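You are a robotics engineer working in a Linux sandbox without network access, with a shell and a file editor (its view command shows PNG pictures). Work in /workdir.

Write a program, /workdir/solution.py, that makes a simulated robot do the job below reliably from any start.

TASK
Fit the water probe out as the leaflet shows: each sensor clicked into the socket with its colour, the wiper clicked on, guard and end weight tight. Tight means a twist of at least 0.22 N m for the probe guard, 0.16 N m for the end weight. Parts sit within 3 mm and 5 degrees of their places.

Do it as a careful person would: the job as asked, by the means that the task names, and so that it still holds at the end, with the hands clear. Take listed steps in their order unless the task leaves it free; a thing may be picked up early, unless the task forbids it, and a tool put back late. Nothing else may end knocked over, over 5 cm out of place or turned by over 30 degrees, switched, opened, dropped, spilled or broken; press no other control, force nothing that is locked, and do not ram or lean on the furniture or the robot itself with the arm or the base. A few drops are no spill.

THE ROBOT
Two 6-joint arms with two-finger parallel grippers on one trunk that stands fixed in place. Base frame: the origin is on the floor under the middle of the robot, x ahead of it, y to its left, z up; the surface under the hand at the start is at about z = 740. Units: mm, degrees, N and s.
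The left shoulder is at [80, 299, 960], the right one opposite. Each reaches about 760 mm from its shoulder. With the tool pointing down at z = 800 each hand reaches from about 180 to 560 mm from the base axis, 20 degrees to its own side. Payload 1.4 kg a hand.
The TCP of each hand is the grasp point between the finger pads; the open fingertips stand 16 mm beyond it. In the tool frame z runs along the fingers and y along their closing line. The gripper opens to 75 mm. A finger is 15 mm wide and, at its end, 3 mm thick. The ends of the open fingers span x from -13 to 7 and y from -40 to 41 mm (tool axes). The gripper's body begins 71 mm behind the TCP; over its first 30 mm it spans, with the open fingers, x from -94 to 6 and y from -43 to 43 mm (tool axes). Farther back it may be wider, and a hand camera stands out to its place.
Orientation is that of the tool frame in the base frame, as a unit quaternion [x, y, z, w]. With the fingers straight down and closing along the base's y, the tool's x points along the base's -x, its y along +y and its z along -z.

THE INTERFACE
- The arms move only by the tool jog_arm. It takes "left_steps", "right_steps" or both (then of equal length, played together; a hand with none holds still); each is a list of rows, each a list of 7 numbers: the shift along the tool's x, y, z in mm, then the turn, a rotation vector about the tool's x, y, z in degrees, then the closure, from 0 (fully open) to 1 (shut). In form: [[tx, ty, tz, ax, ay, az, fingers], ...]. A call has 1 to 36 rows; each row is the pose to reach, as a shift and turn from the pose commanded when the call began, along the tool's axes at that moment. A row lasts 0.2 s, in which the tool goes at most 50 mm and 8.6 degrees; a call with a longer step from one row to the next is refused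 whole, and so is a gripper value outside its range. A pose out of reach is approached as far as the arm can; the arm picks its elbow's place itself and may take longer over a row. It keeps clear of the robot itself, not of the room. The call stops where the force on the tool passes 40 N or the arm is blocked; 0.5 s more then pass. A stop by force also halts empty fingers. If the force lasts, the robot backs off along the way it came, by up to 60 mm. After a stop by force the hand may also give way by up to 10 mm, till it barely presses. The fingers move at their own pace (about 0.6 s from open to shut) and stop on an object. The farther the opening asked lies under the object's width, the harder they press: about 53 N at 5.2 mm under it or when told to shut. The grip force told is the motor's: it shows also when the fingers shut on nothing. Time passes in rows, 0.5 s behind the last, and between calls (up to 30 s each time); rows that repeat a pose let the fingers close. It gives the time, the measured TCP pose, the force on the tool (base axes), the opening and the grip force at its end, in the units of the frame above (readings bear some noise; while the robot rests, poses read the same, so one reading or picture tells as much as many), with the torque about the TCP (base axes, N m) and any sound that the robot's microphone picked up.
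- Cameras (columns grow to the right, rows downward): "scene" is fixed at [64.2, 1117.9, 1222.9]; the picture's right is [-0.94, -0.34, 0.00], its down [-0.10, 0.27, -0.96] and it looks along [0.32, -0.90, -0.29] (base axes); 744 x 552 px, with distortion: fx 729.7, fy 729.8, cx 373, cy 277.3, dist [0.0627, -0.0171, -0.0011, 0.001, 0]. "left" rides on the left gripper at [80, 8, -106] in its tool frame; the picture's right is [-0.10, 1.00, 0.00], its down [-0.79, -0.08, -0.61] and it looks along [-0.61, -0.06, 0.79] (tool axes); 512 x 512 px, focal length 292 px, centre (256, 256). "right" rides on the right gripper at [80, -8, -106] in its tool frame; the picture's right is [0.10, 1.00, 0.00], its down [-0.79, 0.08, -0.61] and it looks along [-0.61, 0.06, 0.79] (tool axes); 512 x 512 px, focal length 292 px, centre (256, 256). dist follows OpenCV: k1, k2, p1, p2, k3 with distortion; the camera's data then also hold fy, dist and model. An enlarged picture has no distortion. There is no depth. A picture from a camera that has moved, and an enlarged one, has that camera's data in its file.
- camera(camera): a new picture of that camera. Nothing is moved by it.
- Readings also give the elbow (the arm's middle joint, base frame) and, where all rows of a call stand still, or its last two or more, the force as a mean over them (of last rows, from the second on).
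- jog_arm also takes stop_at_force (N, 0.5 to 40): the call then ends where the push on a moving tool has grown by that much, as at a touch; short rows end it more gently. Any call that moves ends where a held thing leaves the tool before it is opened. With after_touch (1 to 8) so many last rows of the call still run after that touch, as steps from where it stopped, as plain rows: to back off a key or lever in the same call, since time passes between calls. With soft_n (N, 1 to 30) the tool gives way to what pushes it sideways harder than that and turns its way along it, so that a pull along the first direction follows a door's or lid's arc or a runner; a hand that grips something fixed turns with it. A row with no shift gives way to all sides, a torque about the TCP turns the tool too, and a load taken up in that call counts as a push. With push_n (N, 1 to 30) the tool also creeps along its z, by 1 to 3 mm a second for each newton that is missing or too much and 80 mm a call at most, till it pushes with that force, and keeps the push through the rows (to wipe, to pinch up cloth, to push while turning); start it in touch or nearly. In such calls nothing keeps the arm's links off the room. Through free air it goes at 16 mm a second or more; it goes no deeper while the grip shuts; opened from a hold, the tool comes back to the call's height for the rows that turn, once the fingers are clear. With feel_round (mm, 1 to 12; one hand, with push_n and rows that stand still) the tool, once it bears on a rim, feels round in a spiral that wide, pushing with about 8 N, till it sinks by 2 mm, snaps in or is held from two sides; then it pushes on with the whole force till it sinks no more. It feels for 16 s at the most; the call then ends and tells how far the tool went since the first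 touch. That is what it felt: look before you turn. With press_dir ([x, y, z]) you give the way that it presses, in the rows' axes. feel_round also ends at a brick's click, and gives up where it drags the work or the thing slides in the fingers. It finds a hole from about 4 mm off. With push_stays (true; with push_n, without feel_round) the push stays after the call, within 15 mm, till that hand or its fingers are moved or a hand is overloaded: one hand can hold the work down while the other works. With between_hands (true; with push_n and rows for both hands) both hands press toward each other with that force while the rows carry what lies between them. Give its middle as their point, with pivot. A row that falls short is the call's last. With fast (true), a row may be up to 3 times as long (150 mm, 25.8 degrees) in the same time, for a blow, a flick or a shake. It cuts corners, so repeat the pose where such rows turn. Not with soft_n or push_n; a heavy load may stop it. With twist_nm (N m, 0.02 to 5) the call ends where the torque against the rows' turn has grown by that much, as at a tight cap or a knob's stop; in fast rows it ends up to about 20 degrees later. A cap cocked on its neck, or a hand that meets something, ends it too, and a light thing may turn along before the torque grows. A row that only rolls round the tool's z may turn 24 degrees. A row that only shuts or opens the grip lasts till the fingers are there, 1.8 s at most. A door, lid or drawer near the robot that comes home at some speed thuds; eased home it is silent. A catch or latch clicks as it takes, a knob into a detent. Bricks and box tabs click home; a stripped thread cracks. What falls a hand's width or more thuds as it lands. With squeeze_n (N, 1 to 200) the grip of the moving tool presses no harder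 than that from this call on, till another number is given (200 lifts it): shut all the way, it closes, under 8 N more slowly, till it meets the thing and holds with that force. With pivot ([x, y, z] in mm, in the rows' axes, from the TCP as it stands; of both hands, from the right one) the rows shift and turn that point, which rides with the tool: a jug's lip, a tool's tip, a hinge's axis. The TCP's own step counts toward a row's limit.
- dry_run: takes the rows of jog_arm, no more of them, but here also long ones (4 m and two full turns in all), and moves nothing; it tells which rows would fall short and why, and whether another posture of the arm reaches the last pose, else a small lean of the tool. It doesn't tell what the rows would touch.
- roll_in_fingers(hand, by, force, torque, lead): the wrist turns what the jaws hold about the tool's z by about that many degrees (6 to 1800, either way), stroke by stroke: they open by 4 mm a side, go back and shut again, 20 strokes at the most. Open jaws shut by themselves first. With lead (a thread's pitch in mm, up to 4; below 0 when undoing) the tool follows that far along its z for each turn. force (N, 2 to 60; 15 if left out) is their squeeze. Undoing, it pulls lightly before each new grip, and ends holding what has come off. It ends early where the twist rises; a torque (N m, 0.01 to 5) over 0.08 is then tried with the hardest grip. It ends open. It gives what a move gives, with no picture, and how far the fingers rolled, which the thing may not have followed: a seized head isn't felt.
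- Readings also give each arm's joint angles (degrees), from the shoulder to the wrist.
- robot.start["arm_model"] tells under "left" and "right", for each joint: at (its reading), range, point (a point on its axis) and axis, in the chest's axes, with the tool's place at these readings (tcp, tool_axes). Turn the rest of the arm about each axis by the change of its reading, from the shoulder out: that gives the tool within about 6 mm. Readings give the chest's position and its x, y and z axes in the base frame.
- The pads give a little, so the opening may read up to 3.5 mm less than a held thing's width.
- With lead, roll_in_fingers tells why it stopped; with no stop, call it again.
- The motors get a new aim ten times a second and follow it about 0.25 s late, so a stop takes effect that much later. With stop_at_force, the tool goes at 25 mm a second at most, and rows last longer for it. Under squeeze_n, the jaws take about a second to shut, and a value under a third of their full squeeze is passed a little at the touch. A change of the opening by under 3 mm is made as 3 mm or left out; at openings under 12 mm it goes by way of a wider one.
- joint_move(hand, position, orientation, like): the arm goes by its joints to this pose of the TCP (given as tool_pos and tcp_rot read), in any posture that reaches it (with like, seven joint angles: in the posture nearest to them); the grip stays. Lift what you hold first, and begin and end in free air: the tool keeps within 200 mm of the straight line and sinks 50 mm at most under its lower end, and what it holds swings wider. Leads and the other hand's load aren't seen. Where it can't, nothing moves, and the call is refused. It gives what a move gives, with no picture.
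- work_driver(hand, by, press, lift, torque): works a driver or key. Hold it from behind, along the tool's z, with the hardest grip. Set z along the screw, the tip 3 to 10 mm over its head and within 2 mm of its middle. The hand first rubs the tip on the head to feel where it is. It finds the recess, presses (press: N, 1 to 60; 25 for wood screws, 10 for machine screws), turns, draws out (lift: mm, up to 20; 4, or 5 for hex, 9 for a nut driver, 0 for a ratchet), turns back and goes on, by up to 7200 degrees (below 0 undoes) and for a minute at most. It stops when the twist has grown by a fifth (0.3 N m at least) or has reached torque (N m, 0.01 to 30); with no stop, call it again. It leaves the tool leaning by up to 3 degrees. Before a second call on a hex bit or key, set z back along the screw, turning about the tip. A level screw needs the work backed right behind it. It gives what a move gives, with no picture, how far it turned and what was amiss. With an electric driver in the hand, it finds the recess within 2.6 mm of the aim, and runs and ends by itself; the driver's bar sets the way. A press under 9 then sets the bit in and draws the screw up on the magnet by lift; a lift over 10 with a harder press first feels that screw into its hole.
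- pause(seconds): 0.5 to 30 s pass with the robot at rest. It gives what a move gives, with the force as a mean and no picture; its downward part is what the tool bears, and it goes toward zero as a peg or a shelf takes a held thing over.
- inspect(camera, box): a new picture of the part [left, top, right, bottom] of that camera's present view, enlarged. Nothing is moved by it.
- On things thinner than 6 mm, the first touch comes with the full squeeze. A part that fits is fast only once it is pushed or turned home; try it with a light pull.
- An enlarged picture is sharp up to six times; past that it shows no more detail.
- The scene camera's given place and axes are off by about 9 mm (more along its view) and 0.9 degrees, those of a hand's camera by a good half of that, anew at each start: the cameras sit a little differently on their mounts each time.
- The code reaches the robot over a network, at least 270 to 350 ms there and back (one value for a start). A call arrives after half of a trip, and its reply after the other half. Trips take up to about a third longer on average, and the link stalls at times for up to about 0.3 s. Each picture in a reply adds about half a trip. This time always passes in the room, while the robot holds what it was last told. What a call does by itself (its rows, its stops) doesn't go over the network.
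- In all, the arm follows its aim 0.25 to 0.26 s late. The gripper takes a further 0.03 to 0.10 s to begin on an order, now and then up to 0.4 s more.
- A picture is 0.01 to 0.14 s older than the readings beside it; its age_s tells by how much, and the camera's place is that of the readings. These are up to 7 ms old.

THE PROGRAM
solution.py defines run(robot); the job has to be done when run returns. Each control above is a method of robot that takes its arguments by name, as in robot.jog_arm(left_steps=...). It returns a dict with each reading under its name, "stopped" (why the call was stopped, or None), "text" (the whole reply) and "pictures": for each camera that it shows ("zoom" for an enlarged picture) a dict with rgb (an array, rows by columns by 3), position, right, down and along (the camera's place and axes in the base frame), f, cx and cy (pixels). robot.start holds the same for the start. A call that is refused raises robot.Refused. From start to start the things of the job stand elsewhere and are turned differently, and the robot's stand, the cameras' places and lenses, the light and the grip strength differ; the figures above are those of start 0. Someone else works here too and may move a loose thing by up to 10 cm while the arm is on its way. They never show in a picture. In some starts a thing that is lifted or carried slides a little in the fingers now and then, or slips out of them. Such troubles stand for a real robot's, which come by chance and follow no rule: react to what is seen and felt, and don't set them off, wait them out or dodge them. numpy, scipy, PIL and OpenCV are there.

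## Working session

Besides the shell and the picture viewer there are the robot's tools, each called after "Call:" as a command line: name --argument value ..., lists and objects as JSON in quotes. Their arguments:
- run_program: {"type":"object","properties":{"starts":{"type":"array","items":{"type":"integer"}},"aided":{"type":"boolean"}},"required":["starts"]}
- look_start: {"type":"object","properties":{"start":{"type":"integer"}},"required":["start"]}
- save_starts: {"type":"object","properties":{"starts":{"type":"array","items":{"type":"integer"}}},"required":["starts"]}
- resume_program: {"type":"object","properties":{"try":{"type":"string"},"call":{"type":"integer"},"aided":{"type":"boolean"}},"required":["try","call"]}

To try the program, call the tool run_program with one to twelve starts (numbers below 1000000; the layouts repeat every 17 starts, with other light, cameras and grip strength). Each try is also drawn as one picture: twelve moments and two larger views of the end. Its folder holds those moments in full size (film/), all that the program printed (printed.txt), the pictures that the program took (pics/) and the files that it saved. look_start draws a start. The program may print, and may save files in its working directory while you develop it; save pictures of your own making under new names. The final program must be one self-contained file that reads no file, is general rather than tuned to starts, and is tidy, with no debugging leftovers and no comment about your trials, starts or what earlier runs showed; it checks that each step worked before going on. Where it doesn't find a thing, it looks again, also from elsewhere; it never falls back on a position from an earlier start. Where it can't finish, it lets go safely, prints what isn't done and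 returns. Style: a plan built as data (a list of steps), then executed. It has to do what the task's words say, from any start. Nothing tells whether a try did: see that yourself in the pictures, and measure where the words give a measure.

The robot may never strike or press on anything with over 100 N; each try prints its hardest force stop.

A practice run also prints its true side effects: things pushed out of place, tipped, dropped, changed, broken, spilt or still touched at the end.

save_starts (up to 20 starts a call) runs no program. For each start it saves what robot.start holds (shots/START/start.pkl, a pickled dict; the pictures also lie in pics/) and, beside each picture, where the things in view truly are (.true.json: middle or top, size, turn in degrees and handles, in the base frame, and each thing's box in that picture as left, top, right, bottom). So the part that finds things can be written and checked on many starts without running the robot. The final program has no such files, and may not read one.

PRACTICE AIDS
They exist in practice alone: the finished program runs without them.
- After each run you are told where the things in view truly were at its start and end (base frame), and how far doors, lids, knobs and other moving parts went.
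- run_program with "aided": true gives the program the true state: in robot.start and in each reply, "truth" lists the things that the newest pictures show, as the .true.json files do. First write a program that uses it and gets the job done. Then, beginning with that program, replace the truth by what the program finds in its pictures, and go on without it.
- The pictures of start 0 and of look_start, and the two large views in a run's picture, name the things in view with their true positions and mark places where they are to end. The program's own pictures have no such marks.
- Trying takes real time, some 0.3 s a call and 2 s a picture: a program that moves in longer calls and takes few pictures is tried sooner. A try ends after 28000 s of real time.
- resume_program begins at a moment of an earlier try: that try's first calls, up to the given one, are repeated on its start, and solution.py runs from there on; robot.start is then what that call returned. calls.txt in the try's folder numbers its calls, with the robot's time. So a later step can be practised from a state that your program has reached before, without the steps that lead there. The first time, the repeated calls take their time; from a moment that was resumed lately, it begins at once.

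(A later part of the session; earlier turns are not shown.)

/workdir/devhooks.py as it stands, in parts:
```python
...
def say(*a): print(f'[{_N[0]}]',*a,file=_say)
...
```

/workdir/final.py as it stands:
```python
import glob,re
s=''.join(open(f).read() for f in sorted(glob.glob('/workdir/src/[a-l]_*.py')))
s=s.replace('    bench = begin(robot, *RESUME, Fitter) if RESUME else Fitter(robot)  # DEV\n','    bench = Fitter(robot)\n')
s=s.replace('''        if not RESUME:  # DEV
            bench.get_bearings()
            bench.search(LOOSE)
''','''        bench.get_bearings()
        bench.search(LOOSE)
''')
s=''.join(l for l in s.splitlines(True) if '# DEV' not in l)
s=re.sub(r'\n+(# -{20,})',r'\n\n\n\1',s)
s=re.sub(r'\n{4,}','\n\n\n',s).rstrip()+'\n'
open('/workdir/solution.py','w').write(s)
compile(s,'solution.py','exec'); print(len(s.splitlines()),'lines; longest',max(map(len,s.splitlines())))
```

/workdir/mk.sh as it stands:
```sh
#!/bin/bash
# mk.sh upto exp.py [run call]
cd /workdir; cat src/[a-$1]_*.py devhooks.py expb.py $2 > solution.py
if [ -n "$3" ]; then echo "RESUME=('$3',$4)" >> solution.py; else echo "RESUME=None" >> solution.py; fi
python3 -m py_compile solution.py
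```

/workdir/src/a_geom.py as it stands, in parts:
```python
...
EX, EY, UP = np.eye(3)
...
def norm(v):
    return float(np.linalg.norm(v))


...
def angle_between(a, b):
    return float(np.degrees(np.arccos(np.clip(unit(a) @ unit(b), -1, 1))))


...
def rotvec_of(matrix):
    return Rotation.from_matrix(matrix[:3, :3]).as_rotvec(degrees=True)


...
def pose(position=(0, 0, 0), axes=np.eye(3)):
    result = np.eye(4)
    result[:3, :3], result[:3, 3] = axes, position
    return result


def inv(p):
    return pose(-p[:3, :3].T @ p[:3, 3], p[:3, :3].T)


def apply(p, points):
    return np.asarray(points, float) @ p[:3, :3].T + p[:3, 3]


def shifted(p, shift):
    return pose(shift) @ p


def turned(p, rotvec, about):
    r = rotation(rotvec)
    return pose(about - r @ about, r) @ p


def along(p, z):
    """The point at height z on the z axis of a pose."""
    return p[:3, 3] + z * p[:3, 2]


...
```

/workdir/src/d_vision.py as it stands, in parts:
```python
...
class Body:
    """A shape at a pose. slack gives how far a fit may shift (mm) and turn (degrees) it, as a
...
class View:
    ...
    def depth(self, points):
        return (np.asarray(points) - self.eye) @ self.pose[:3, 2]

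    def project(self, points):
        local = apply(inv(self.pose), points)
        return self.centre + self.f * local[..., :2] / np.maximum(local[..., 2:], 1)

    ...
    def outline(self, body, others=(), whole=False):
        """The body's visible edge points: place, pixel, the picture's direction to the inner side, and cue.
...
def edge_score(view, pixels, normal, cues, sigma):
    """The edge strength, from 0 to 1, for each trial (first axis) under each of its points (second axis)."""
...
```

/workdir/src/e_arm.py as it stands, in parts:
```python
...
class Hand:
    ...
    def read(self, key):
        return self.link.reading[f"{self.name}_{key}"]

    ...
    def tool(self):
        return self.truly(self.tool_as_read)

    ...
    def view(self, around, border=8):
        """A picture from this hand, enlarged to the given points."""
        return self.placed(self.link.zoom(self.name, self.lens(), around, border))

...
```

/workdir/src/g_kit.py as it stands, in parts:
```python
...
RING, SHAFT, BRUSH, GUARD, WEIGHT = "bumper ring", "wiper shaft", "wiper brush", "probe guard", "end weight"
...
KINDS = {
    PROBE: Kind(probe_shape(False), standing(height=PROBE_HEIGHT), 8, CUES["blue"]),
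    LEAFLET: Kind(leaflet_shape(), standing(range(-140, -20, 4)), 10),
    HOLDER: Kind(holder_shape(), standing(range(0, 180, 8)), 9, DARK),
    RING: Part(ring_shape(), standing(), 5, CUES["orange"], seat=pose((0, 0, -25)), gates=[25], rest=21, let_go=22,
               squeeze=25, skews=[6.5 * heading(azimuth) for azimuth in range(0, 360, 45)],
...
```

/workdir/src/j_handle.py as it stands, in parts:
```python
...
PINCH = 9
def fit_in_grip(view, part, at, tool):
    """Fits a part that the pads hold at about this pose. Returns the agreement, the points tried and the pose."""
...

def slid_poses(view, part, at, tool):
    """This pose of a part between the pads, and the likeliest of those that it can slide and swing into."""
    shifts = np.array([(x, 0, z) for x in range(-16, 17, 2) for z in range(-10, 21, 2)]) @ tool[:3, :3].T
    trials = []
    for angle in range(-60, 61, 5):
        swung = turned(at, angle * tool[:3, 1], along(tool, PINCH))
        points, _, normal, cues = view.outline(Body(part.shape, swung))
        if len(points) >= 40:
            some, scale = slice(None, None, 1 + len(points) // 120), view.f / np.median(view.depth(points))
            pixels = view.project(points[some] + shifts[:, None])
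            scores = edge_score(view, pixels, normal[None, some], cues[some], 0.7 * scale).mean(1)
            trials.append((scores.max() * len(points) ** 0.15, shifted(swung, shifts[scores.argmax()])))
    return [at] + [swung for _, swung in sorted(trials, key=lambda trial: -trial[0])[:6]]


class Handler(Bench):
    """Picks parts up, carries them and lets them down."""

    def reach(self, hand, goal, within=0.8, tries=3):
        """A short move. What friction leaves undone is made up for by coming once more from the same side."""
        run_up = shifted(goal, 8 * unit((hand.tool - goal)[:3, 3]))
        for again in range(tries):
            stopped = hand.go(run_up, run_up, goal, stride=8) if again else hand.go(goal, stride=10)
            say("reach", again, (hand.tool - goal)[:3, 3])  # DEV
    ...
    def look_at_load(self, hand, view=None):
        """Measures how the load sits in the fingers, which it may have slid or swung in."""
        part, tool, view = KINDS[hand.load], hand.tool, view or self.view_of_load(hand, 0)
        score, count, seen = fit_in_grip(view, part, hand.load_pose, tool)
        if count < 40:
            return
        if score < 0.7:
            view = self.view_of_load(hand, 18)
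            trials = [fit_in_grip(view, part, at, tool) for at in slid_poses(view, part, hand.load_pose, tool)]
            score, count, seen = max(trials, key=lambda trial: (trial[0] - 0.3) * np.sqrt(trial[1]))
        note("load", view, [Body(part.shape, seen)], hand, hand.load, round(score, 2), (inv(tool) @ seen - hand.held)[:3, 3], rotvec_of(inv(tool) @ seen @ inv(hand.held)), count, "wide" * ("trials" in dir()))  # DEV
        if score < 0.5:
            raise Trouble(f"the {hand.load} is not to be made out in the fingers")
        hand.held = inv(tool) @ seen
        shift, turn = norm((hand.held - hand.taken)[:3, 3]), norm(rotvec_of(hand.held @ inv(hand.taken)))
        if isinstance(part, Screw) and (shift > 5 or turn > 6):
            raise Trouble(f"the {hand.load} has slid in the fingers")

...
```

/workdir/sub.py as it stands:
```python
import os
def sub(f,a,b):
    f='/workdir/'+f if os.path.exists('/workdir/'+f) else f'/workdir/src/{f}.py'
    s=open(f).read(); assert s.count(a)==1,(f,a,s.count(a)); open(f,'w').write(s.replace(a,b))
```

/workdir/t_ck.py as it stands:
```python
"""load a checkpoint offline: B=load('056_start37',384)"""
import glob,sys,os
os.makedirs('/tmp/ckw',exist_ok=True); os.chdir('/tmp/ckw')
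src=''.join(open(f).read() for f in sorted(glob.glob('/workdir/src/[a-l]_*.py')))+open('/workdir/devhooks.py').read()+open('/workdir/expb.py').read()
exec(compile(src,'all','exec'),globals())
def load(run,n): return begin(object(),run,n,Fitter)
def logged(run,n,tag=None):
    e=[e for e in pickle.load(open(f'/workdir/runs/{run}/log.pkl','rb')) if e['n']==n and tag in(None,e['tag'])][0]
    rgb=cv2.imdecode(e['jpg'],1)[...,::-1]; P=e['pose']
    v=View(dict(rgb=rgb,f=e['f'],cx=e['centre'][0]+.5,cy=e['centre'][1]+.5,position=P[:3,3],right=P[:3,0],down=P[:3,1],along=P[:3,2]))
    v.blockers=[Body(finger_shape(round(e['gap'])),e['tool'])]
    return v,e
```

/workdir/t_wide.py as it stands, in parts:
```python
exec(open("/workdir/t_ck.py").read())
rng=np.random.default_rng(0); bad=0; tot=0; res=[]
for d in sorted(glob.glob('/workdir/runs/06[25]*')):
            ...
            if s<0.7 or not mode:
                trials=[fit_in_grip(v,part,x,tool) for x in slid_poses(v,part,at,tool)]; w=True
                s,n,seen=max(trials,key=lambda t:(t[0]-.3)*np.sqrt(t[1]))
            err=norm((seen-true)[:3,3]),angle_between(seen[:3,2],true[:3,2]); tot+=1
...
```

View /workdir/tmp/m.png

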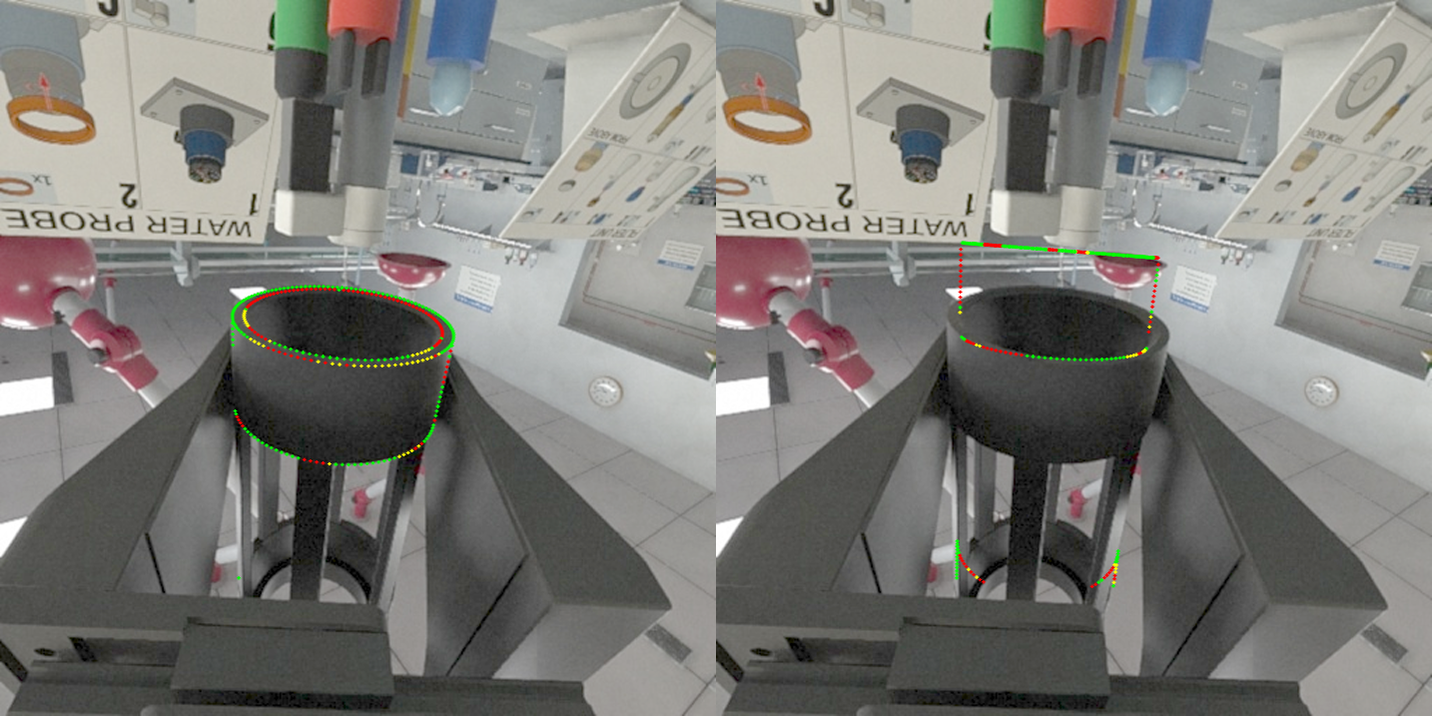

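```bash
cd /workdir && python3 - <<'E'
from sub import sub
s=open('src/j_handle.py').read()
a=s.index("def slid_poses("); b=s.index("class Handler")
s=s[:a]+'''def find_in_grip(view, part, at, tool):
    """Like fit_in_grip, for a part that may have slid and swung far from this pose."""
    pinch, trials = along(tool, PINCH), []
    shifts = np.array([(x, 0, z) for x in range(-16, 17, 2) for z in range(-10, 21, 2)]) @ tool[:3, :3].T
    for angle in range(-60, 61, 5):
        swung = turned(at, angle * tool[:3, 1], pinch)
        points, _, normal, cues = view.outline(Body(part.shape, swung))
        if len(points) >= 40:
            some, scale = slice(None, None, 1 + len(points) // 120), view.f / np.median(view.depth(points))
            pixels = view.project(points[some] + shifts[:, None])
            scores = edge_score(view, pixels, normal[None, some], cues[some], 0.7 * scale).mean(1)
            trials.append((scores.max() * len(points) ** 0.15, shifted(swung, shifts[scores.argmax()])))

    def merit(result):
        score, count, moved = *result[:2], result[2] @ inv(at)
        return (score - 0.3 - norm(apply(moved, pinch) - pinch) / 150 - norm(rotvec_of(moved)) / 500) * np.sqrt(count)

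    likeliest = [swung for _, swung in sorted(trials, key=lambda trial: -trial[0])[:6]]
    return max((fit_in_grip(view, part, trial, tool) for trial in (at, *likeliest)), key=merit)


'''+s[b:]
s=s.replace('''            trials = [fit_in_grip(view, part, at, tool) for at in slid_poses(view, part, hand.load_pose, tool)]
            score, count, seen = max(trials, key=lambda trial: (trial[0] - 0.3) * np.sqrt(trial[1]))
''','''            score, count, seen = find_in_grip(view, part, hand.load_pose, tool)
            say("wide")  # DEV
''').replace(''', count, "wide" * ("trials" in dir()))''',', count)')
open('src/j_handle.py','w').write(s)
s=open('t_wide.py').read()
s=s.replace('''trials=[fit_in_grip(v,part,x,tool) for x in slid_poses(v,part,at,tool)]; w=True
                s,n,seen=max(trials,key=lambda t:(t[0]-.3)*np.sqrt(t[1]))''','s,n,seen=find_in_grip(v,part,at,tool); w=True').replace('default_rng(0)','default_rng(1)')
open('t_wide.py','w').write(s)
E
cat > t_w75.py <<'E'
exec(open("/workdir/t_ck.py").read())
held0=inv(KINDS[GUARD].carries[4].tool)
for n in (424,425,427,428,431,434,439,452):
    v,e=logged('065_start75',n,'load'); tool=e['tool']; s0,n0,_=fit_in_grip(v,KINDS[GUARD],tool@held0,tool); s,c,p=find_in_grip(v,KINDS[GUARD],tool@held0,tool)
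    print(n,round(s0,2),n0,'->',round(s,2),c,round(angle_between(p[:3,2],UP)),e['T']['probe guard']['tilt'],apply(inv(p),along(tool,9)))
v,e=logged('065_start57',427,'load'); print(find_in_grip(v,KINDS[GUARD],e['poses'][0],e['tool'])[:2])
E
python3 t_w75.py; (python3 t_wide.py "probe guard" "end weight" > tmp/w1.txt &) ; python3 t_wide.py "bumper ring" "wiper brush" "red sensor" ; cat tmp/w1.txt
```

```text
424 0.38 301 -> 0.91 319 105 104 [-9.2  -0.27 17.9 ]
425 0.36 312 -> 0.89 410 105 104 [-9.26 -0.23 17.85]
427 0.33 292 -> 0.8 396 15 16 [-9.39 -0.21 17.73]
428 0.34 291 -> 0.85 396 15 16 [-9.31 -0.15 17.78]
431 0.37 289 -> 0.53 408 20 10 [ 4.92  0.64 21.12]
434 0.43 292 -> 0.59 408 42 41 [-6.81  0.67 20.13]
439 0.38 291 -> 0.6 409 60 58 [-7.04  0.62 19.84]
452 0.39 297 -> 0.61 406 68 67 [-7.56  0.39 19.65]
(0.6789297658862876, 299)
start47 116 1 narrow [ 4.  0. -1.] -2 true 0.97 120 got 0.81 121 [1.5 0.4]
start47 338 1 wide [ 2.  0. -5.] 8 true 0.92 128 got 0.9 124 [2.  5.6]
start48 300 1 narrow [ 3.  0. -1.] 14 true 0.89 74 got 0.7 77 [ 9.2 14.7]
start48 307 1 wide [  4.   0. -10.] -1 true 0.93 69 got 0.97 60 [3.5 0.9]
start48 323 1 narrow [ 4.  0. -1.] -4 true 0.99 67 got 0.96 70 [3.  0.9]
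start49 77 1 narrow [ 3.  0. -6.] -1 true 0.97 150 got 0.73 150 [6.4 1.3]
start49 186 1 narrow [ 1.  0. -5.] 1 true 0.97 132 got 0.92 137 [3.7 0.1]
start49 317 1 narrow [ 1.  0. -5.] -13 true 0.99 128 got 0.76 135 [2.2 6. ]
start49 324 1 wide [-5.  0.  1.] 8 true 0.98 129 got 0.81 106 [7.  2.9]
start50 168 1 narrow [-0.  0. -0.] 13 true 0.97 154 got 0.83 155 [5.2 5.5]
start50 304 1 wide [4. 0. 1.] 5 true 0.98 86 got 0.96 113 [1.  4.4]
start51 64 0 wide [-0.  0. -0.] 0 true 0.86 146 got 0.94 146 [2.8 0.6]
start51 64 1 wide [-1.  0. -1.] -10 true 0.86 146 got 0.94 147 [2.7 0.6]
start51 73 1 wide [ 0.  0. -0.] -4 true 0.85 149 got 0.93 140 [2.5 0.6]
start51 302 1 narrow [ 3.  0. -6.] 4 true 0.81 72 got 0.8 81 [7.5 3.9]
start51 307 1 wide [ 5.  0. -7.] -2 true 0.76 74 got 0.7 119 [7.8 1.8]
start52 190 1 narrow [-3.  0. -4.] 5 true 0.97 152 got 0.81 151 [4.6 2.3]
start52 336 1 narrow [ 2.  0. -3.] -6 true 0.97 97 got 0.99 99 [1.  3.1]
start52 344 0 wide [0. 0. 0.] 0 true 0.93 95 got 0.92 120 [0.4 3.3]
start52 344 1 wide [ 0.  0. -1.] -18 true 0.93 95 got 0.92 120 [0.5 3.1]
start52 353 1 narrow [-1.  0. -1.] 9 true 0.92 95 got 0.87 85 [2.1 4.8]
start53 309 1 wide [6. 0. 1.] 2 true 0.99 127 got 0.98 114 [1.7 4.6]
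start53 311 1 narrow [ 1.  0. -3.] 5 true 0.94 126 got 0.89 151 [4.6 6.8]
start53 313 1 narrow [-0.  0. -4.] 12 true 0.96 126 got 0.84 107 [5.6 7.4]
start53 322 1 narrow [-1.  0. -0.] -10 true 0.98 127 got 0.74 118 [3.1 5.9]
start54 179 1 narrow [ 2.  0. -5.] 1 true 0.93 160 got 0.81 171 [1.8 2.2]
start54 189 1 narrow [ 6.  0. -2.] -8 true 0.94 158 got 0.76 156 [4.9 7.2]
start54 316 1 wide [-0.  0. -2.] 22 true 0.97 129 got 0.99 124 [2.1 4.4]
start55 324 0 wide [-0.  0. -0.] 0 true 0.92 122 got 0.97 121 [1.  5.3]
start55 324 1 wide [6. 0. 1.] -4 true 0.92 122 got 0.98 120 [0.7 5.1]
start56 163 1 wide [ 4.  0. -4.] 11 true 0.94 156 got 0.96 159 [1.5 1.9]
start56 171 1 narrow [ 0.  0. -0.] 5 true 0.98 132 got 0.87 141 [9.2 8.1]
start57 187 1 narrow [-2.  0. -2.] 15 true 0.94 157 got 0.85 155 [3.  2.9]
start57 193 1 wide [-4.  0. -9.] -2 true 0.93 158 got 0.97 155 [1.7 1.8]
start64 320 1 narrow [-3.  0.  0.] 8 true 0.97 126 got 0.91 123 [1.9 9.1]
start65 74 0 wide [ 0.  0. -0.] 0 true 0.69 162 got 0.81 152 [2.7 0.5]
start65 74 1 wide [1. 0. 1.] 7 true 0.69 162 got 0.83 150 [2.9 0.6]
start65 78 1 narrow [-0.  0. -7.] 3 true 0.83 152 got 0.78 148 [6.9 1.3]
start65 176 1 narrow [ 1.  0. -4.] -11 true 0.95 148 got 0.82 163 [2.4 5. ]
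start65 277 1 wide [ 3.  0. -4.] -23 true 0.86 94 got 0.7 90 [9.1 5.1]
start65 288 1 wide [ 0.  0. -3.] 20 true 0.99 70 got 0.79 34 [ 5.  54.7]
start67 190 1 narrow [ 2.  0. -2.] 11 true 0.96 156 got 0.85 158 [4.1 2.3]
start67 192 1 narrow [ 3.  0. -8.] -2 true 0.92 157 got 0.9 166 [3.5 3.7]
start68 75 1 narrow [ 3.  0. -2.] -2 true 0.98 121 got 0.81 123 [2.6 0.5]
start68 163 1 narrow [ 1.  0. -3.] -2 true 0.95 154 got 0.97 156 [1.5 1.3]
start68 291 1 wide [ 1.  0. -1.] -12 true 0.9 67 got 0.73 104 [17.3 10.2]
start68 300 1 narrow [-4.  0. -3.] -8 true 0.88 64 got 0.72 67 [4.  8.7]
start69 76 1 narrow [ 3.  0. -3.] -1 true 0.96 156 got 0.77 154 [3.3 0.7]
start69 180 1 narrow [-1.  0. -2.] -16 true 0.94 145 got 0.84 148 [6.5 7.7]
start69 297 1 narrow [ 6.  0. -4.] 6 true 0.94 122 got 0.86 102 [7.4 3.2]
start69 299 1 narrow [1. 0. 1.] -11 true 0.91 120 got 0.75 123 [2.1 5.4]
start70 89 1 narrow [ 1.  0. -6.] 0 true 0.85 140 got 0.77 133 [5.3 0.7]
start70 101 1 narrow [ 1.  0. -2.] 4 true 0.95 142 got 0.84 140 [2.2 0.5]
start70 107 1 narrow [ 2.  0. -5.] 1 true 0.98 140 got 0.82 130 [5.5 0.9]
start70 210 1 narrow [1. 0. 1.] 11 true 0.99 155 got 0.92 153 [1.6 2. ]
start70 221 1 narrow [ 5.  0. -6.] -16 true 0.98 133 got 0.8 148 [ 5.9 11.4]
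start71 173 1 narrow [-2.  0. -3.] -11 true 0.93 162 got 0.73 163 [2.2 3. ]
start72 355 1 narrow [-0.  0.  0.] 5 true 0.82 123 got 0.76 123 [2.5 6.2]
start72 362 1 narrow [-6.  0. -4.] -1 true 0.96 123 got 0.72 58 [9.  0.6]
start73 75 1 wide [-1.  0. -1.] 7 true 0.97 148 got 0.89 146 [1.5 0.3]
start74 82 1 wide [ 3.  0. -6.] 4 true 0.98 117 got 0.91 119 [1.8 0.4]
start74 177 1 narrow [4. 0. 0.] -13 true 1.0 160 got 0.8 171 [10.6 10. ]
start74 325 1 narrow [ 0.  0. -2.] 5 true 0.97 123 got 0.95 122 [2.6 6.8]
63 262
```

```bash
cd /workdir && sleep 20; cat tmp/w1.txt
```

```text
start49 542 1 narrow [ 4.  0. -1.] -4 true 0.88 229 got 0.77 230 [1.5 3. ]
start52 553 1 wide [-1.  0. -1.] -10 true 0.96 202 got 0.79 198 [3.6 0.3]
start54 458 1 wide [-1.  0. -2.] -5 true 0.81 74 got 0.43 108 [ 6.2 10.9]
start55 505 1 narrow [ 1.  0. -3.] 0 true 0.87 201 got 0.82 207 [1.8 1.1]
start56 632 1 wide [ 2.  0. -5.] 1 true 0.94 175 got 0.87 182 [1.5 0.2]
start73 532 1 wide [-0.  0. -2.] 16 true 0.94 212 got 0.81 209 [1.6 3.2]
start74 391 1 wide [-4.  0. -3.] -8 true 0.83 155 got 0.59 165 [8.1 9.9]
7 192
```

```bash
cd /workdir && sed -i 's/        if score < 0.7:\r\?$/        if score < 0.78:/' src/j_handle.py && grep -n "score < 0.78" src/j_handle.py && python3 final.py && python3 lint.py; ./mk.sh l exp0.py
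```

```text
84:        if score < 0.78:
2008 lines; longest 120
unused def run
```

Call:
run_program --starts '[75,76,77,78,79,80,81,82,83,84,85,86]' --aided true

```text
start 75: the program ran to its end; ended at 1072 s after 634 calls; force stops 0; side effects: none; picture: runs/066_start75/film.png
truly, at the start (base frame, mm): bumper ring middle [422.0, -287.0, 745.0], turned 90.0 degrees; green oxygen sensor middle [511.0, 294.0, 783.0], turned -108.0 degrees; blue acidity sensor middle [500.0, 260.0, 783.0], turned -108.0 degrees; yellow turbidity sensor middle [488.0, 225.0, 783.0], turned -108.0 degrees; red conductivity sensor middle [477.0, 191.0, 783.0], turned -108.0 degrees; wiper shaft middle [466.0, 157.0, 795.0], turned -108.0 degrees; wiper brush middle [451.0, 113.0, 780.0], turned -108.0 degrees; probe guard middle [592.0, -256.0, 769.0], turned 77.0 degrees; end weight middle [380.0, -189.0, 750.0], turned -82.0 degrees; silicone bung middle [470.0, 565.0, 753.0], turned -90.0 degrees; funnel lid middle [535.0, 505.0, 753.0], turned -90.0 degrees; sensor holder middle [481.0, 205.0, 765.0], turned -108.0 degrees; suction flask middle [505.0, 747.0, 795.0], turned -90.0 degrees
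truly, at the end (base frame, mm): bumper ring middle [510.0, 9.0, 830.0], turned 119.0 degrees; green oxygen sensor middle [522.0, -2.0, 877.0], turned -142.0 degrees; blue acidity sensor middle [498.0, 21.0, 877.0], turned -149.0 degrees; yellow turbidity sensor middle [522.0, 21.0, 877.0], turned -175.0 degrees; red conductivity sensor middle [498.0, -2.0, 877.0], turned -113.0 degrees; wiper shaft middle [510.0, 10.0, 889.0], turned -87.0 degrees; wiper brush middle [510.0, 3.0, 931.0], turned -90.0 degrees; probe guard middle [510.0, 10.0, 902.0], turned -129.0 degrees; end weight middle [510.0, 10.0, 971.0], turned -63.0 degrees; silicone bung middle [470.0, 565.0, 753.0], turned -90.0 degrees
Trying again: the probe guard slipped out of the fingers.
The probe is fitted out.

start 76: the program ran to its end; ended at 819 s after 607 calls; force stops 4, the hardest at 43 N; side effects: none; picture: runs/066_start76/film.png
truly, at the start (base frame, mm): bumper ring middle [401.0, 19.0, 745.0], turned -25.0 degrees; green oxygen sensor middle [421.0, 316.0, 783.0], turned -94.0 degrees; blue acidity sensor middle [419.0, 280.0, 783.0], turned -94.0 degrees; yellow turbidity sensor middle [416.0, 244.0, 783.0], turned -94.0 degrees; red conductivity sensor middle [414.0, 208.0, 783.0], turned -94.0 degrees; wiper shaft middle [411.0, 172.0, 795.0], turned -94.0 degrees; wiper brush middle [408.0, 126.0, 780.0], turned -94.0 degrees; probe guard middle [360.0, -226.0, 769.0], turned 165.0 degrees; end weight middle [560.0, -245.0, 750.0], turned 71.0 degrees; sensor holder middle [415.0, 222.0, 765.0], turned -94.0 degrees
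truly, at the end (base frame, mm): bumper ring middle [510.0, 9.0, 830.0], turned -41.0 degrees; green oxygen sensor middle [522.0, -2.0, 878.0], turned -124.0 degrees; blue acidity sensor middle [498.0, 21.0, 877.0], turned -96.0 degrees; yellow turbidity sensor middle [522.0, 21.0, 877.0], turned -153.0 degrees; red conductivity sensor middle [498.0, -2.0, 877.0], turned -104.0 degrees; wiper shaft middle [409.0, 179.0, 795.0], turned -109.0 degrees; wiper brush middle [408.0, 126.0, 780.0], turned -94.0 degrees; probe guard middle [360.0, -226.0, 769.0], turned 165.0 degrees; end weight middle [560.0, -245.0, 750.0], turned 71.0 degrees; silicone bung middle [470.0, 565.0, 753.0], turned -90.0 degrees
Trying again: the wiper shaft slipped out of the fingers.
Trying again: the wiper shaft has not clicked in.
Trying again: the wiper shaft has not clicked in.
Trying again: the wiper shaft has not clicked in.
Trying again: the wiper shaft has not clicked in.
Stopped: the wiper shaft does not go in.
Not done: wiper shaft, wiper brush, probe guard, end weight.

start 77: the program ran to its end; ended at 1058 s after 612 calls; force stops 1, the hardest at 43 N; side effects: none; picture: runs/066_start77/film.png
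truly, at the start (base frame, mm): bumper ring middle [387.0, -39.0, 745.0], turned 122.0 degrees; green oxygen sensor middle [452.0, 284.0, 783.0], turned -129.0 degrees; blue acidity sensor middle [429.0, 256.0, 783.0], turned -129.0 degrees; yellow turbidity sensor middle [407.0, 228.0, 783.0], turned -129.0 degrees; red conductivity sensor middle [384.0, 200.0, 783.0], turned -129.0 degrees; wiper shaft middle [361.0, 172.0, 795.0], turned -129.0 degrees; wiper brush middle [332.0, 136.0, 780.0], turned -129.0 degrees; probe guard middle [550.0, -159.0, 769.0], turned -170.0 degrees; end weight middle [622.0, 64.0, 750.0], turned 3.0 degrees; sensor holder middle [393.0, 211.0, 765.0], turned -129.0 degrees
truly, at the end (base frame, mm): bumper ring middle [511.0, 110.0, 830.0], turned 140.0 degrees; green oxygen sensor middle [522.0, 98.0, 877.0], turned -149.0 degrees; blue acidity sensor middle [498.0, 121.0, 877.0], turned -171.0 degrees; yellow turbidity sensor middle [522.0, 121.0, 877.0], turned 166.0 degrees; red conductivity sensor middle [498.0, 98.0, 877.0], turned -123.0 degrees; wiper shaft middle [510.0, 110.0, 889.0], turned -104.0 degrees; wiper brush middle [510.0, 103.0, 931.0], turned -89.0 degrees; probe guard middle [510.0, 110.0, 902.0], turned -133.0 degrees; end weight middle [510.0, 110.0, 971.0], turned -2.0 degrees; sensor holder middle [393.0, 211.0, 765.0], turned -129.0 degrees
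The probe is fitted out.

start 78: the program ran to its end; ended at 1289 s after 762 calls; force stops 1, the hardest at 41 N; side effects: none; picture: runs/066_start78/film.png
truly, at the start (base frame, mm): bumper ring middle [528.0, 7.0, 745.0], turned 142.0 degrees; green oxygen sensor middle [302.0, 602.0, 783.0], turned -67.0 degrees; blue acidity sensor middle [316.0, 569.0, 783.0], turned -67.0 degrees; yellow turbidity sensor middle [330.0, 536.0, 783.0], turned -67.0 degrees; red conductivity sensor middle [344.0, 502.0, 783.0], turned -67.0 degrees; wiper shaft middle [357.0, 469.0, 795.0], turned -67.0 degrees; wiper brush middle [376.0, 426.0, 780.0], turned -67.0 degrees; probe guard middle [556.0, 227.0, 769.0], turned -156.0 degrees; end weight middle [512.0, 433.0, 750.0], turned -138.0 degrees; funnel lid middle [92.0, 665.0, 753.0], turned -45.0 degrees; sensor holder middle [338.0, 515.0, 765.0], turned -67.0 degrees; filter funnel middle [11.0, 753.0, 779.0], turned -45.0 degrees; suction flask middle [-101.0, 815.0, 795.0], turned -45.0 degrees
truly, at the end (base frame, mm): bumper ring middle [425.0, 297.0, 830.0], turned 165.0 degrees; green oxygen sensor middle [441.0, 297.0, 877.0], turned -116.0 degrees; blue acidity sensor middle [408.0, 297.0, 877.0], turned -123.0 degrees; yellow turbidity sensor middle [424.0, 314.0, 877.0], turned -135.0 degrees; red conductivity sensor middle [424.0, 280.0, 877.0], turned -69.0 degrees; wiper shaft middle [424.0, 297.0, 889.0], turned -141.0 degrees; wiper brush middle [429.0, 292.0, 931.0], turned -44.0 degrees; probe guard middle [424.0, 297.0, 902.0], turned 134.0 degrees; end weight middle [424.0, 297.0, 971.0], turned -169.0 degrees; sensor holder middle [338.0, 515.0, 765.0], turned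 -67.0 degrees; funnel lid middle [92.0, 665.0, 753.0], turned -45.0 degrees; silicone bung middle [4.0, 661.0, 753.0], turned -45.0 degrees
Trying again: the bumper ring is not where it was.
Trying again: the bumper ring is not to be made out in the fingers.
Trying again: the bumper ring is not to be made out in the fingers.
Trying again: the bumper ring is not to be made out in the fingers.
Trying again: the bumper ring is not to be made out in the fingers.
Trying again: the red sensor has not clicked in.
The probe is fitted out.

start 79: the program ran to its end; ended at 1074 s after 616 calls; force stops 0; side effects: none; picture: runs/066_start79/film.png
truly, at the start (base frame, mm): bumper ring middle [686.0, -13.0, 745.0], turned 112.0 degrees; green oxygen sensor middle [550.0, 301.0, 783.0], turned -123.0 degrees; blue acidity sensor middle [530.0, 270.0, 783.0], turned -123.0 degrees; yellow turbidity sensor middle [510.0, 240.0, 783.0], turned -123.0 degrees; red conductivity sensor middle [491.0, 210.0, 783.0], turned -123.0 degrees; wiper shaft middle [471.0, 180.0, 795.0], turned -123.0 degrees; wiper brush middle [445.0, 141.0, 780.0], turned -123.0 degrees; probe guard middle [526.0, -207.0, 769.0], turned 173.0 degrees; end weight middle [421.0, -316.0, 750.0], turned -10.0 degrees; silicone bung middle [520.0, 515.0, 753.0], turned -90.0 degrees; filter funnel middle [590.0, 575.0, 779.0], turned -90.0 degrees; funnel lid middle [585.0, 455.0, 753.0], turned -90.0 degrees; sensor holder middle [498.0, 222.0, 765.0], turned -123.0 degrees; suction flask middle [555.0, 698.0, 795.0], turned -90.0 degrees
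truly, at the end (base frame, mm): bumper ring middle [559.0, -40.0, 830.0], turned 102.0 degrees; green oxygen sensor middle [572.0, -52.0, 877.0], turned -153.0 degrees; blue acidity sensor middle [548.0, -28.0, 877.0], turned -164.0 degrees; yellow turbidity sensor middle [572.0, -28.0, 877.0], turned -180.0 degrees; red conductivity sensor middle [548.0, -52.0, 877.0], turned -124.0 degrees; wiper shaft middle [560.0, -40.0, 889.0], turned -166.0 degrees; wiper brush middle [560.0, -47.0, 931.0], turned -86.0 degrees; probe guard middle [560.0, -40.0, 902.0], turned -163.0 degrees; end weight middle [560.0, -40.0, 971.0], turned 21.0 degrees
The probe is fitted out.

start 80: the program ran to its end; ended at 964 s after 547 calls; force stops 0; side effects: none; picture: runs/066_start80/film.png
truly, at the start (base frame, mm): bumper ring middle [451.0, -437.0, 745.0], turned -137.0 degrees; green oxygen sensor middle [459.0, 266.0, 783.0], turned -92.0 degrees; blue acidity sensor middle [458.0, 230.0, 783.0], turned -92.0 degrees; yellow turbidity sensor middle [457.0, 194.0, 783.0], turned -92.0 degrees; red conductivity sensor middle [455.0, 158.0, 783.0], turned -92.0 degrees; wiper shaft middle [454.0, 122.0, 795.0], turned -92.0 degrees; wiper brush middle [452.0, 75.0, 780.0], turned -92.0 degrees; probe guard middle [602.0, -227.0, 769.0], turned 50.0 degrees; end weight middle [447.0, -314.0, 750.0], turned -51.0 degrees; silicone bung middle [520.0, 515.0, 753.0], turned -90.0 degrees; funnel lid middle [585.0, 455.0, 753.0], turned -90.0 degrees; sensor holder middle [456.0, 172.0, 765.0], turned -92.0 degrees; filter funnel middle [590.0, 575.0, 779.0], turned -90.0 degrees; suction flask middle [555.0, 697.0, 795.0], turned -90.0 degrees
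truly, at the end (base frame, mm): bumper ring middle [559.0, -40.0, 830.0], turned -81.0 degrees; green oxygen sensor middle [572.0, -52.0, 877.0], turned -122.0 degrees; blue acidity sensor middle [548.0, -29.0, 877.0], turned -125.0 degrees; yellow turbidity sensor middle [572.0, -29.0, 877.0], turned -146.0 degrees; red conductivity sensor middle [548.0, -52.0, 877.0], turned -93.0 degrees; wiper shaft middle [560.0, -40.0, 889.0], turned -136.0 degrees; wiper brush middle [560.0, -47.0, 931.0], turned -88.0 degrees; probe guard middle [560.0, -40.0, 902.0], turned -95.0 degrees; end weight middle [560.0, -40.0, 971.0], turned -26.0 degrees
The probe is fitted out.

start 81: the program ran to its end; ended at 1015 s after 617 calls; force stops 0; side effects: none; picture: runs/066_start81/film.png
truly, at the start (base frame, mm): bumper ring middle [342.0, 104.0, 745.0], turned -58.0 degrees; green oxygen sensor middle [490.0, 345.0, 783.0], turned -86.0 degrees; blue acidity sensor middle [492.0, 309.0, 783.0], turned -86.0 degrees; yellow turbidity sensor middle [495.0, 273.0, 783.0], turned -86.0 degrees; red conductivity sensor middle [497.0, 237.0, 783.0], turned -86.0 degrees; wiper shaft middle [500.0, 201.0, 795.0], turned -86.0 degrees; wiper brush middle [503.0, 155.0, 780.0], turned -86.0 degrees; probe guard middle [601.0, -195.0, 769.0], turned 76.0 degrees; end weight middle [623.0, -9.0, 750.0], turned -38.0 degrees; sensor holder middle [496.0, 251.0, 765.0], turned -86.0 degrees; funnel lid middle [535.0, 555.0, 753.0], turned -90.0 degrees; silicone bung middle [470.0, 615.0, 753.0], turned -90.0 degrees
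truly, at the end (base frame, mm): bumper ring middle [510.0, 59.0, 830.0], turned -69.0 degrees; green oxygen sensor middle [522.0, 48.0, 877.0], turned -121.0 degrees; blue acidity sensor middle [498.0, 71.0, 877.0], turned -130.0 degrees; yellow turbidity sensor middle [522.0, 71.0, 877.0], turned -155.0 degrees; red conductivity sensor middle [498.0, 48.0, 877.0], turned -96.0 degrees; wiper shaft middle [510.0, 60.0, 889.0], turned -76.0 degrees; wiper brush middle [510.0, 53.0, 931.0], turned -92.0 degrees; probe guard middle [510.0, 60.0, 902.0], turned -170.0 degrees; end weight middle [510.0, 60.0, 971.0], turned -24.0 degrees
The probe is fitted out.

start 82: the program ran to its end; ended at 981 s after 603 calls; force stops 0; side effects: none; picture: runs/066_start82/film.png
truly, at the start (base frame, mm): bumper ring middle [624.0, 99.0, 745.0], turned -109.0 degrees; green oxygen sensor middle [327.0, 582.0, 783.0], turned -45.0 degrees; blue acidity sensor middle [353.0, 556.0, 783.0], turned -45.0 degrees; yellow turbidity sensor middle [378.0, 531.0, 783.0], turned -45.0 degrees; red conductivity sensor middle [404.0, 505.0, 783.0], turned -45.0 degrees; wiper shaft middle [429.0, 480.0, 795.0], turned -45.0 degrees; wiper brush middle [462.0, 447.0, 780.0], turned -45.0 degrees; probe guard middle [568.0, 272.0, 769.0], turned 107.0 degrees; end weight middle [318.0, 211.0, 750.0], turned 52.0 degrees; sensor holder middle [394.0, 515.0, 765.0], turned -45.0 degrees; probe leaflet middle [626.0, 589.0, 873.0], turned -34.0 degrees
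truly, at the end (base frame, mm): bumper ring middle [425.0, 368.0, 830.0], turned -71.0 degrees; green oxygen sensor middle [441.0, 368.0, 877.0], turned -80.0 degrees; blue acidity sensor middle [408.0, 368.0, 877.0], turned -84.0 degrees; yellow turbidity sensor middle [424.0, 384.0, 877.0], turned -103.0 degrees; red conductivity sensor middle [424.0, 351.0, 877.0], turned -50.0 degrees; wiper shaft middle [424.0, 368.0, 889.0], turned -31.0 degrees; wiper brush middle [428.0, 362.0, 931.0], turned -51.0 degrees; probe guard middle [424.0, 368.0, 902.0], turned 132.0 degrees; end weight middle [424.0, 368.0, 971.0], turned 138.0 degrees; sensor holder middle [394.0, 515.0, 765.0], turned -45.0 degrees; funnel lid middle [92.0, 735.0, 753.0], turned -45.0 degrees
The probe is fitted out.

start 83: the program ran to its end; ended at 1131 s after 676 calls; force stops 0; side effects: none; picture: runs/066_start83/film.png
truly, at the start (base frame, mm): bumper ring middle [580.0, -181.0, 745.0], turned -71.0 degrees; green oxygen sensor middle [436.0, 372.0, 783.0], turned -59.0 degrees; blue acidity sensor middle [455.0, 341.0, 783.0], turned -59.0 degrees; yellow turbidity sensor middle [474.0, 310.0, 783.0], turned -59.0 degrees; red conductivity sensor middle [493.0, 279.0, 783.0], turned -59.0 degrees; wiper shaft middle [511.0, 249.0, 795.0], turned -59.0 degrees; wiper brush middle [536.0, 209.0, 780.0], turned -59.0 degrees; probe guard middle [611.0, -53.0, 769.0], turned 21.0 degrees; end weight middle [371.0, -285.0, 750.0], turned -47.0 degrees; silicone bung middle [520.0, 615.0, 753.0], turned -90.0 degrees; sensor holder middle [485.0, 291.0, 765.0], turned -59.0 degrees; funnel lid middle [585.0, 555.0, 753.0], turned -90.0 degrees
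truly, at the end (base frame, mm): bumper ring middle [560.0, 59.0, 830.0], turned -40.0 degrees; green oxygen sensor middle [572.0, 48.0, 877.0], turned -98.0 degrees; blue acidity sensor middle [548.0, 71.0, 877.0], turned -112.0 degrees; yellow turbidity sensor middle [572.0, 71.0, 877.0], turned -136.0 degrees; red conductivity sensor middle [548.0, 48.0, 877.0], turned -67.0 degrees; wiper shaft middle [560.0, 60.0, 889.0], turned -48.0 degrees; wiper brush middle [560.0, 53.0, 931.0], turned -86.0 degrees; probe guard middle [560.0, 60.0, 902.0], turned 154.0 degrees; end weight middle [560.0, 60.0, 971.0], turned -8.0 degrees
Trying again: the wiper brush is not where it was.
The probe is fitted out.

start 84: the program ran to its end; ended at 923 s after 532 calls; force stops 0; side effects: none; picture: runs/066_start84/film.png
truly, at the start (base frame, mm): bumper ring middle [603.0, -249.0, 745.0], turned 18.0 degrees; green oxygen sensor middle [437.0, 287.0, 783.0], turned -82.0 degrees; blue acidity sensor middle [442.0, 251.0, 783.0], turned -82.0 degrees; yellow turbidity sensor middle [447.0, 215.0, 783.0], turned -82.0 degrees; red conductivity sensor middle [451.0, 180.0, 783.0], turned -82.0 degrees; wiper shaft middle [456.0, 144.0, 795.0], turned -82.0 degrees; wiper brush middle [462.0, 98.0, 780.0], turned -82.0 degrees; probe guard middle [424.0, -241.0, 769.0], turned 57.0 degrees; end weight middle [527.0, -431.0, 750.0], turned -124.0 degrees; silicone bung middle [520.0, 515.0, 753.0], turned -90.0 degrees; sensor holder middle [450.0, 194.0, 765.0], turned -82.0 degrees; funnel lid middle [585.0, 455.0, 753.0], turned -90.0 degrees; filter funnel middle [590.0, 575.0, 779.0], turned -90.0 degrees; suction flask middle [555.0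, 697.0, 795.0], turned -90.0 degrees
truly, at the end (base frame, mm): bumper ring middle [559.0, -40.0, 830.0], turned 46.0 degrees; green oxygen sensor middle [572.0, -52.0, 877.0], turned -116.0 degrees; blue acidity sensor middle [548.0, -29.0, 877.0], turned -121.0 degrees; yellow turbidity sensor middle [572.0, -29.0, 877.0], turned -145.0 degrees; red conductivity sensor middle [548.0, -52.0, 877.0], turned -91.0 degrees; wiper shaft middle [560.0, -40.0, 889.0], turned -135.0 degrees; wiper brush middle [560.0, -47.0, 931.0], turned -91.0 degrees; probe guard middle [560.0, -40.0, 902.0], turned -149.0 degrees; end weight middle [560.0, -40.0, 971.0], turned -80.0 degrees
The probe is fitted out.

start 85: the program ran to its end; ended at 1022 s after 575 calls; force stops 0; side effects: none; picture: runs/066_start85/film.png
truly, at the start (base frame, mm): bumper ring middle [564.0, 150.0, 745.0], turned 98.0 degrees; green oxygen sensor middle [425.0, 318.0, 783.0], turned -117.0 degrees; blue acidity sensor middle [409.0, 286.0, 783.0], turned -117.0 degrees; yellow turbidity sensor middle [392.0, 254.0, 783.0], turned -117.0 degrees; red conductivity sensor middle [376.0, 222.0, 783.0], turned -117.0 degrees; wiper shaft middle [360.0, 190.0, 795.0], turned -117.0 degrees; wiper brush middle [338.0, 148.0, 780.0], turned -117.0 degrees; probe guard middle [497.0, -343.0, 769.0], turned -101.0 degrees; end weight middle [432.0, -19.0, 750.0], turned 49.0 degrees; sensor holder middle [382.0, 234.0, 765.0], turned -117.0 degrees; funnel lid middle [535.0, 505.0, 753.0], turned -90.0 degrees; silicone bung middle [470.0, 565.0, 753.0], turned -90.0 degrees
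truly, at the end (base frame, mm): bumper ring middle [510.0, 10.0, 830.0], turned 81.0 degrees; green oxygen sensor middle [522.0, -2.0, 877.0], turned -145.0 degrees; blue acidity sensor middle [498.0, 21.0, 877.0], turned 169.0 degrees; yellow turbidity sensor middle [522.0, 21.0, 877.0], turned -152.0 degrees; red conductivity sensor middle [498.0, -2.0, 877.0], turned -103.0 degrees; wiper shaft middle [510.0, 10.0, 889.0], turned -166.0 degrees; wiper brush middle [510.0, 3.0, 931.0], turned -93.0 degrees; probe guard middle [510.0, 10.0, 902.0], turned -163.0 degrees; end weight middle [510.0, 10.0, 971.0], turned 53.0 degrees; sensor holder middle [383.0, 234.0, 765.0], turned -117.0 degrees; silicone bung middle [470.0, 565.0, 753.0], turned -90.0 degrees
The probe is fitted out.

start 86: the program ran to its end; ended at 1010 s after 576 calls; force stops 0; side effects: none; picture: runs/066_start86/film.png
truly, at the start (base frame, mm): bumper ring middle [406.0, -75.0, 745.0], turned -94.0 degrees; green oxygen sensor middle [581.0, 258.0, 783.0], turned -111.0 degrees; blue acidity sensor middle [568.0, 225.0, 783.0], turned -111.0 degrees; yellow turbidity sensor middle [555.0, 191.0, 783.0], turned -111.0 degrees; red conductivity sensor middle [542.0, 158.0, 783.0], turned -111.0 degrees; wiper shaft middle [529.0, 124.0, 795.0], turned -111.0 degrees; wiper brush middle [512.0, 81.0, 780.0], turned -111.0 degrees; probe guard middle [328.0, -255.0, 769.0], turned 126.0 degrees; end weight middle [666.0, -392.0, 750.0], turned -179.0 degrees; silicone bung middle [470.0, 465.0, 753.0], turned -90.0 degrees; filter funnel middle [540.0, 525.0, 779.0], turned -90.0 degrees; funnel lid middle [535.0, 405.0, 753.0], turned -90.0 degrees; suction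 flask middle [505.0, 647.0, 795.0], turned -90.0 degrees
truly, at the end (base frame, mm): bumper ring middle [510.0, -90.0, 830.0], turned -108.0 degrees; green oxygen sensor middle [522.0, -102.0, 877.0], turned -145.0 degrees; blue acidity sensor middle [498.0, -79.0, 877.0], turned -148.0 degrees; yellow turbidity sensor middle [522.0, -79.0, 877.0], turned -172.0 degrees; red conductivity sensor middle [498.0, -102.0, 877.0], turned -119.0 degrees; wiper shaft middle [510.0, -90.0, 889.0], turned -150.0 degrees; wiper brush middle [510.0, -97.0, 931.0], turned -92.0 degrees; probe guard middle [510.0, -90.0, 902.0], turned -170.0 degrees; end weight middle [510.0, -90.0, 971.0], turned -144.0 degrees; silicone bung middle [470.0, 465.0, 753.0], turned -90.0 degrees
The probe is fitted out.
```

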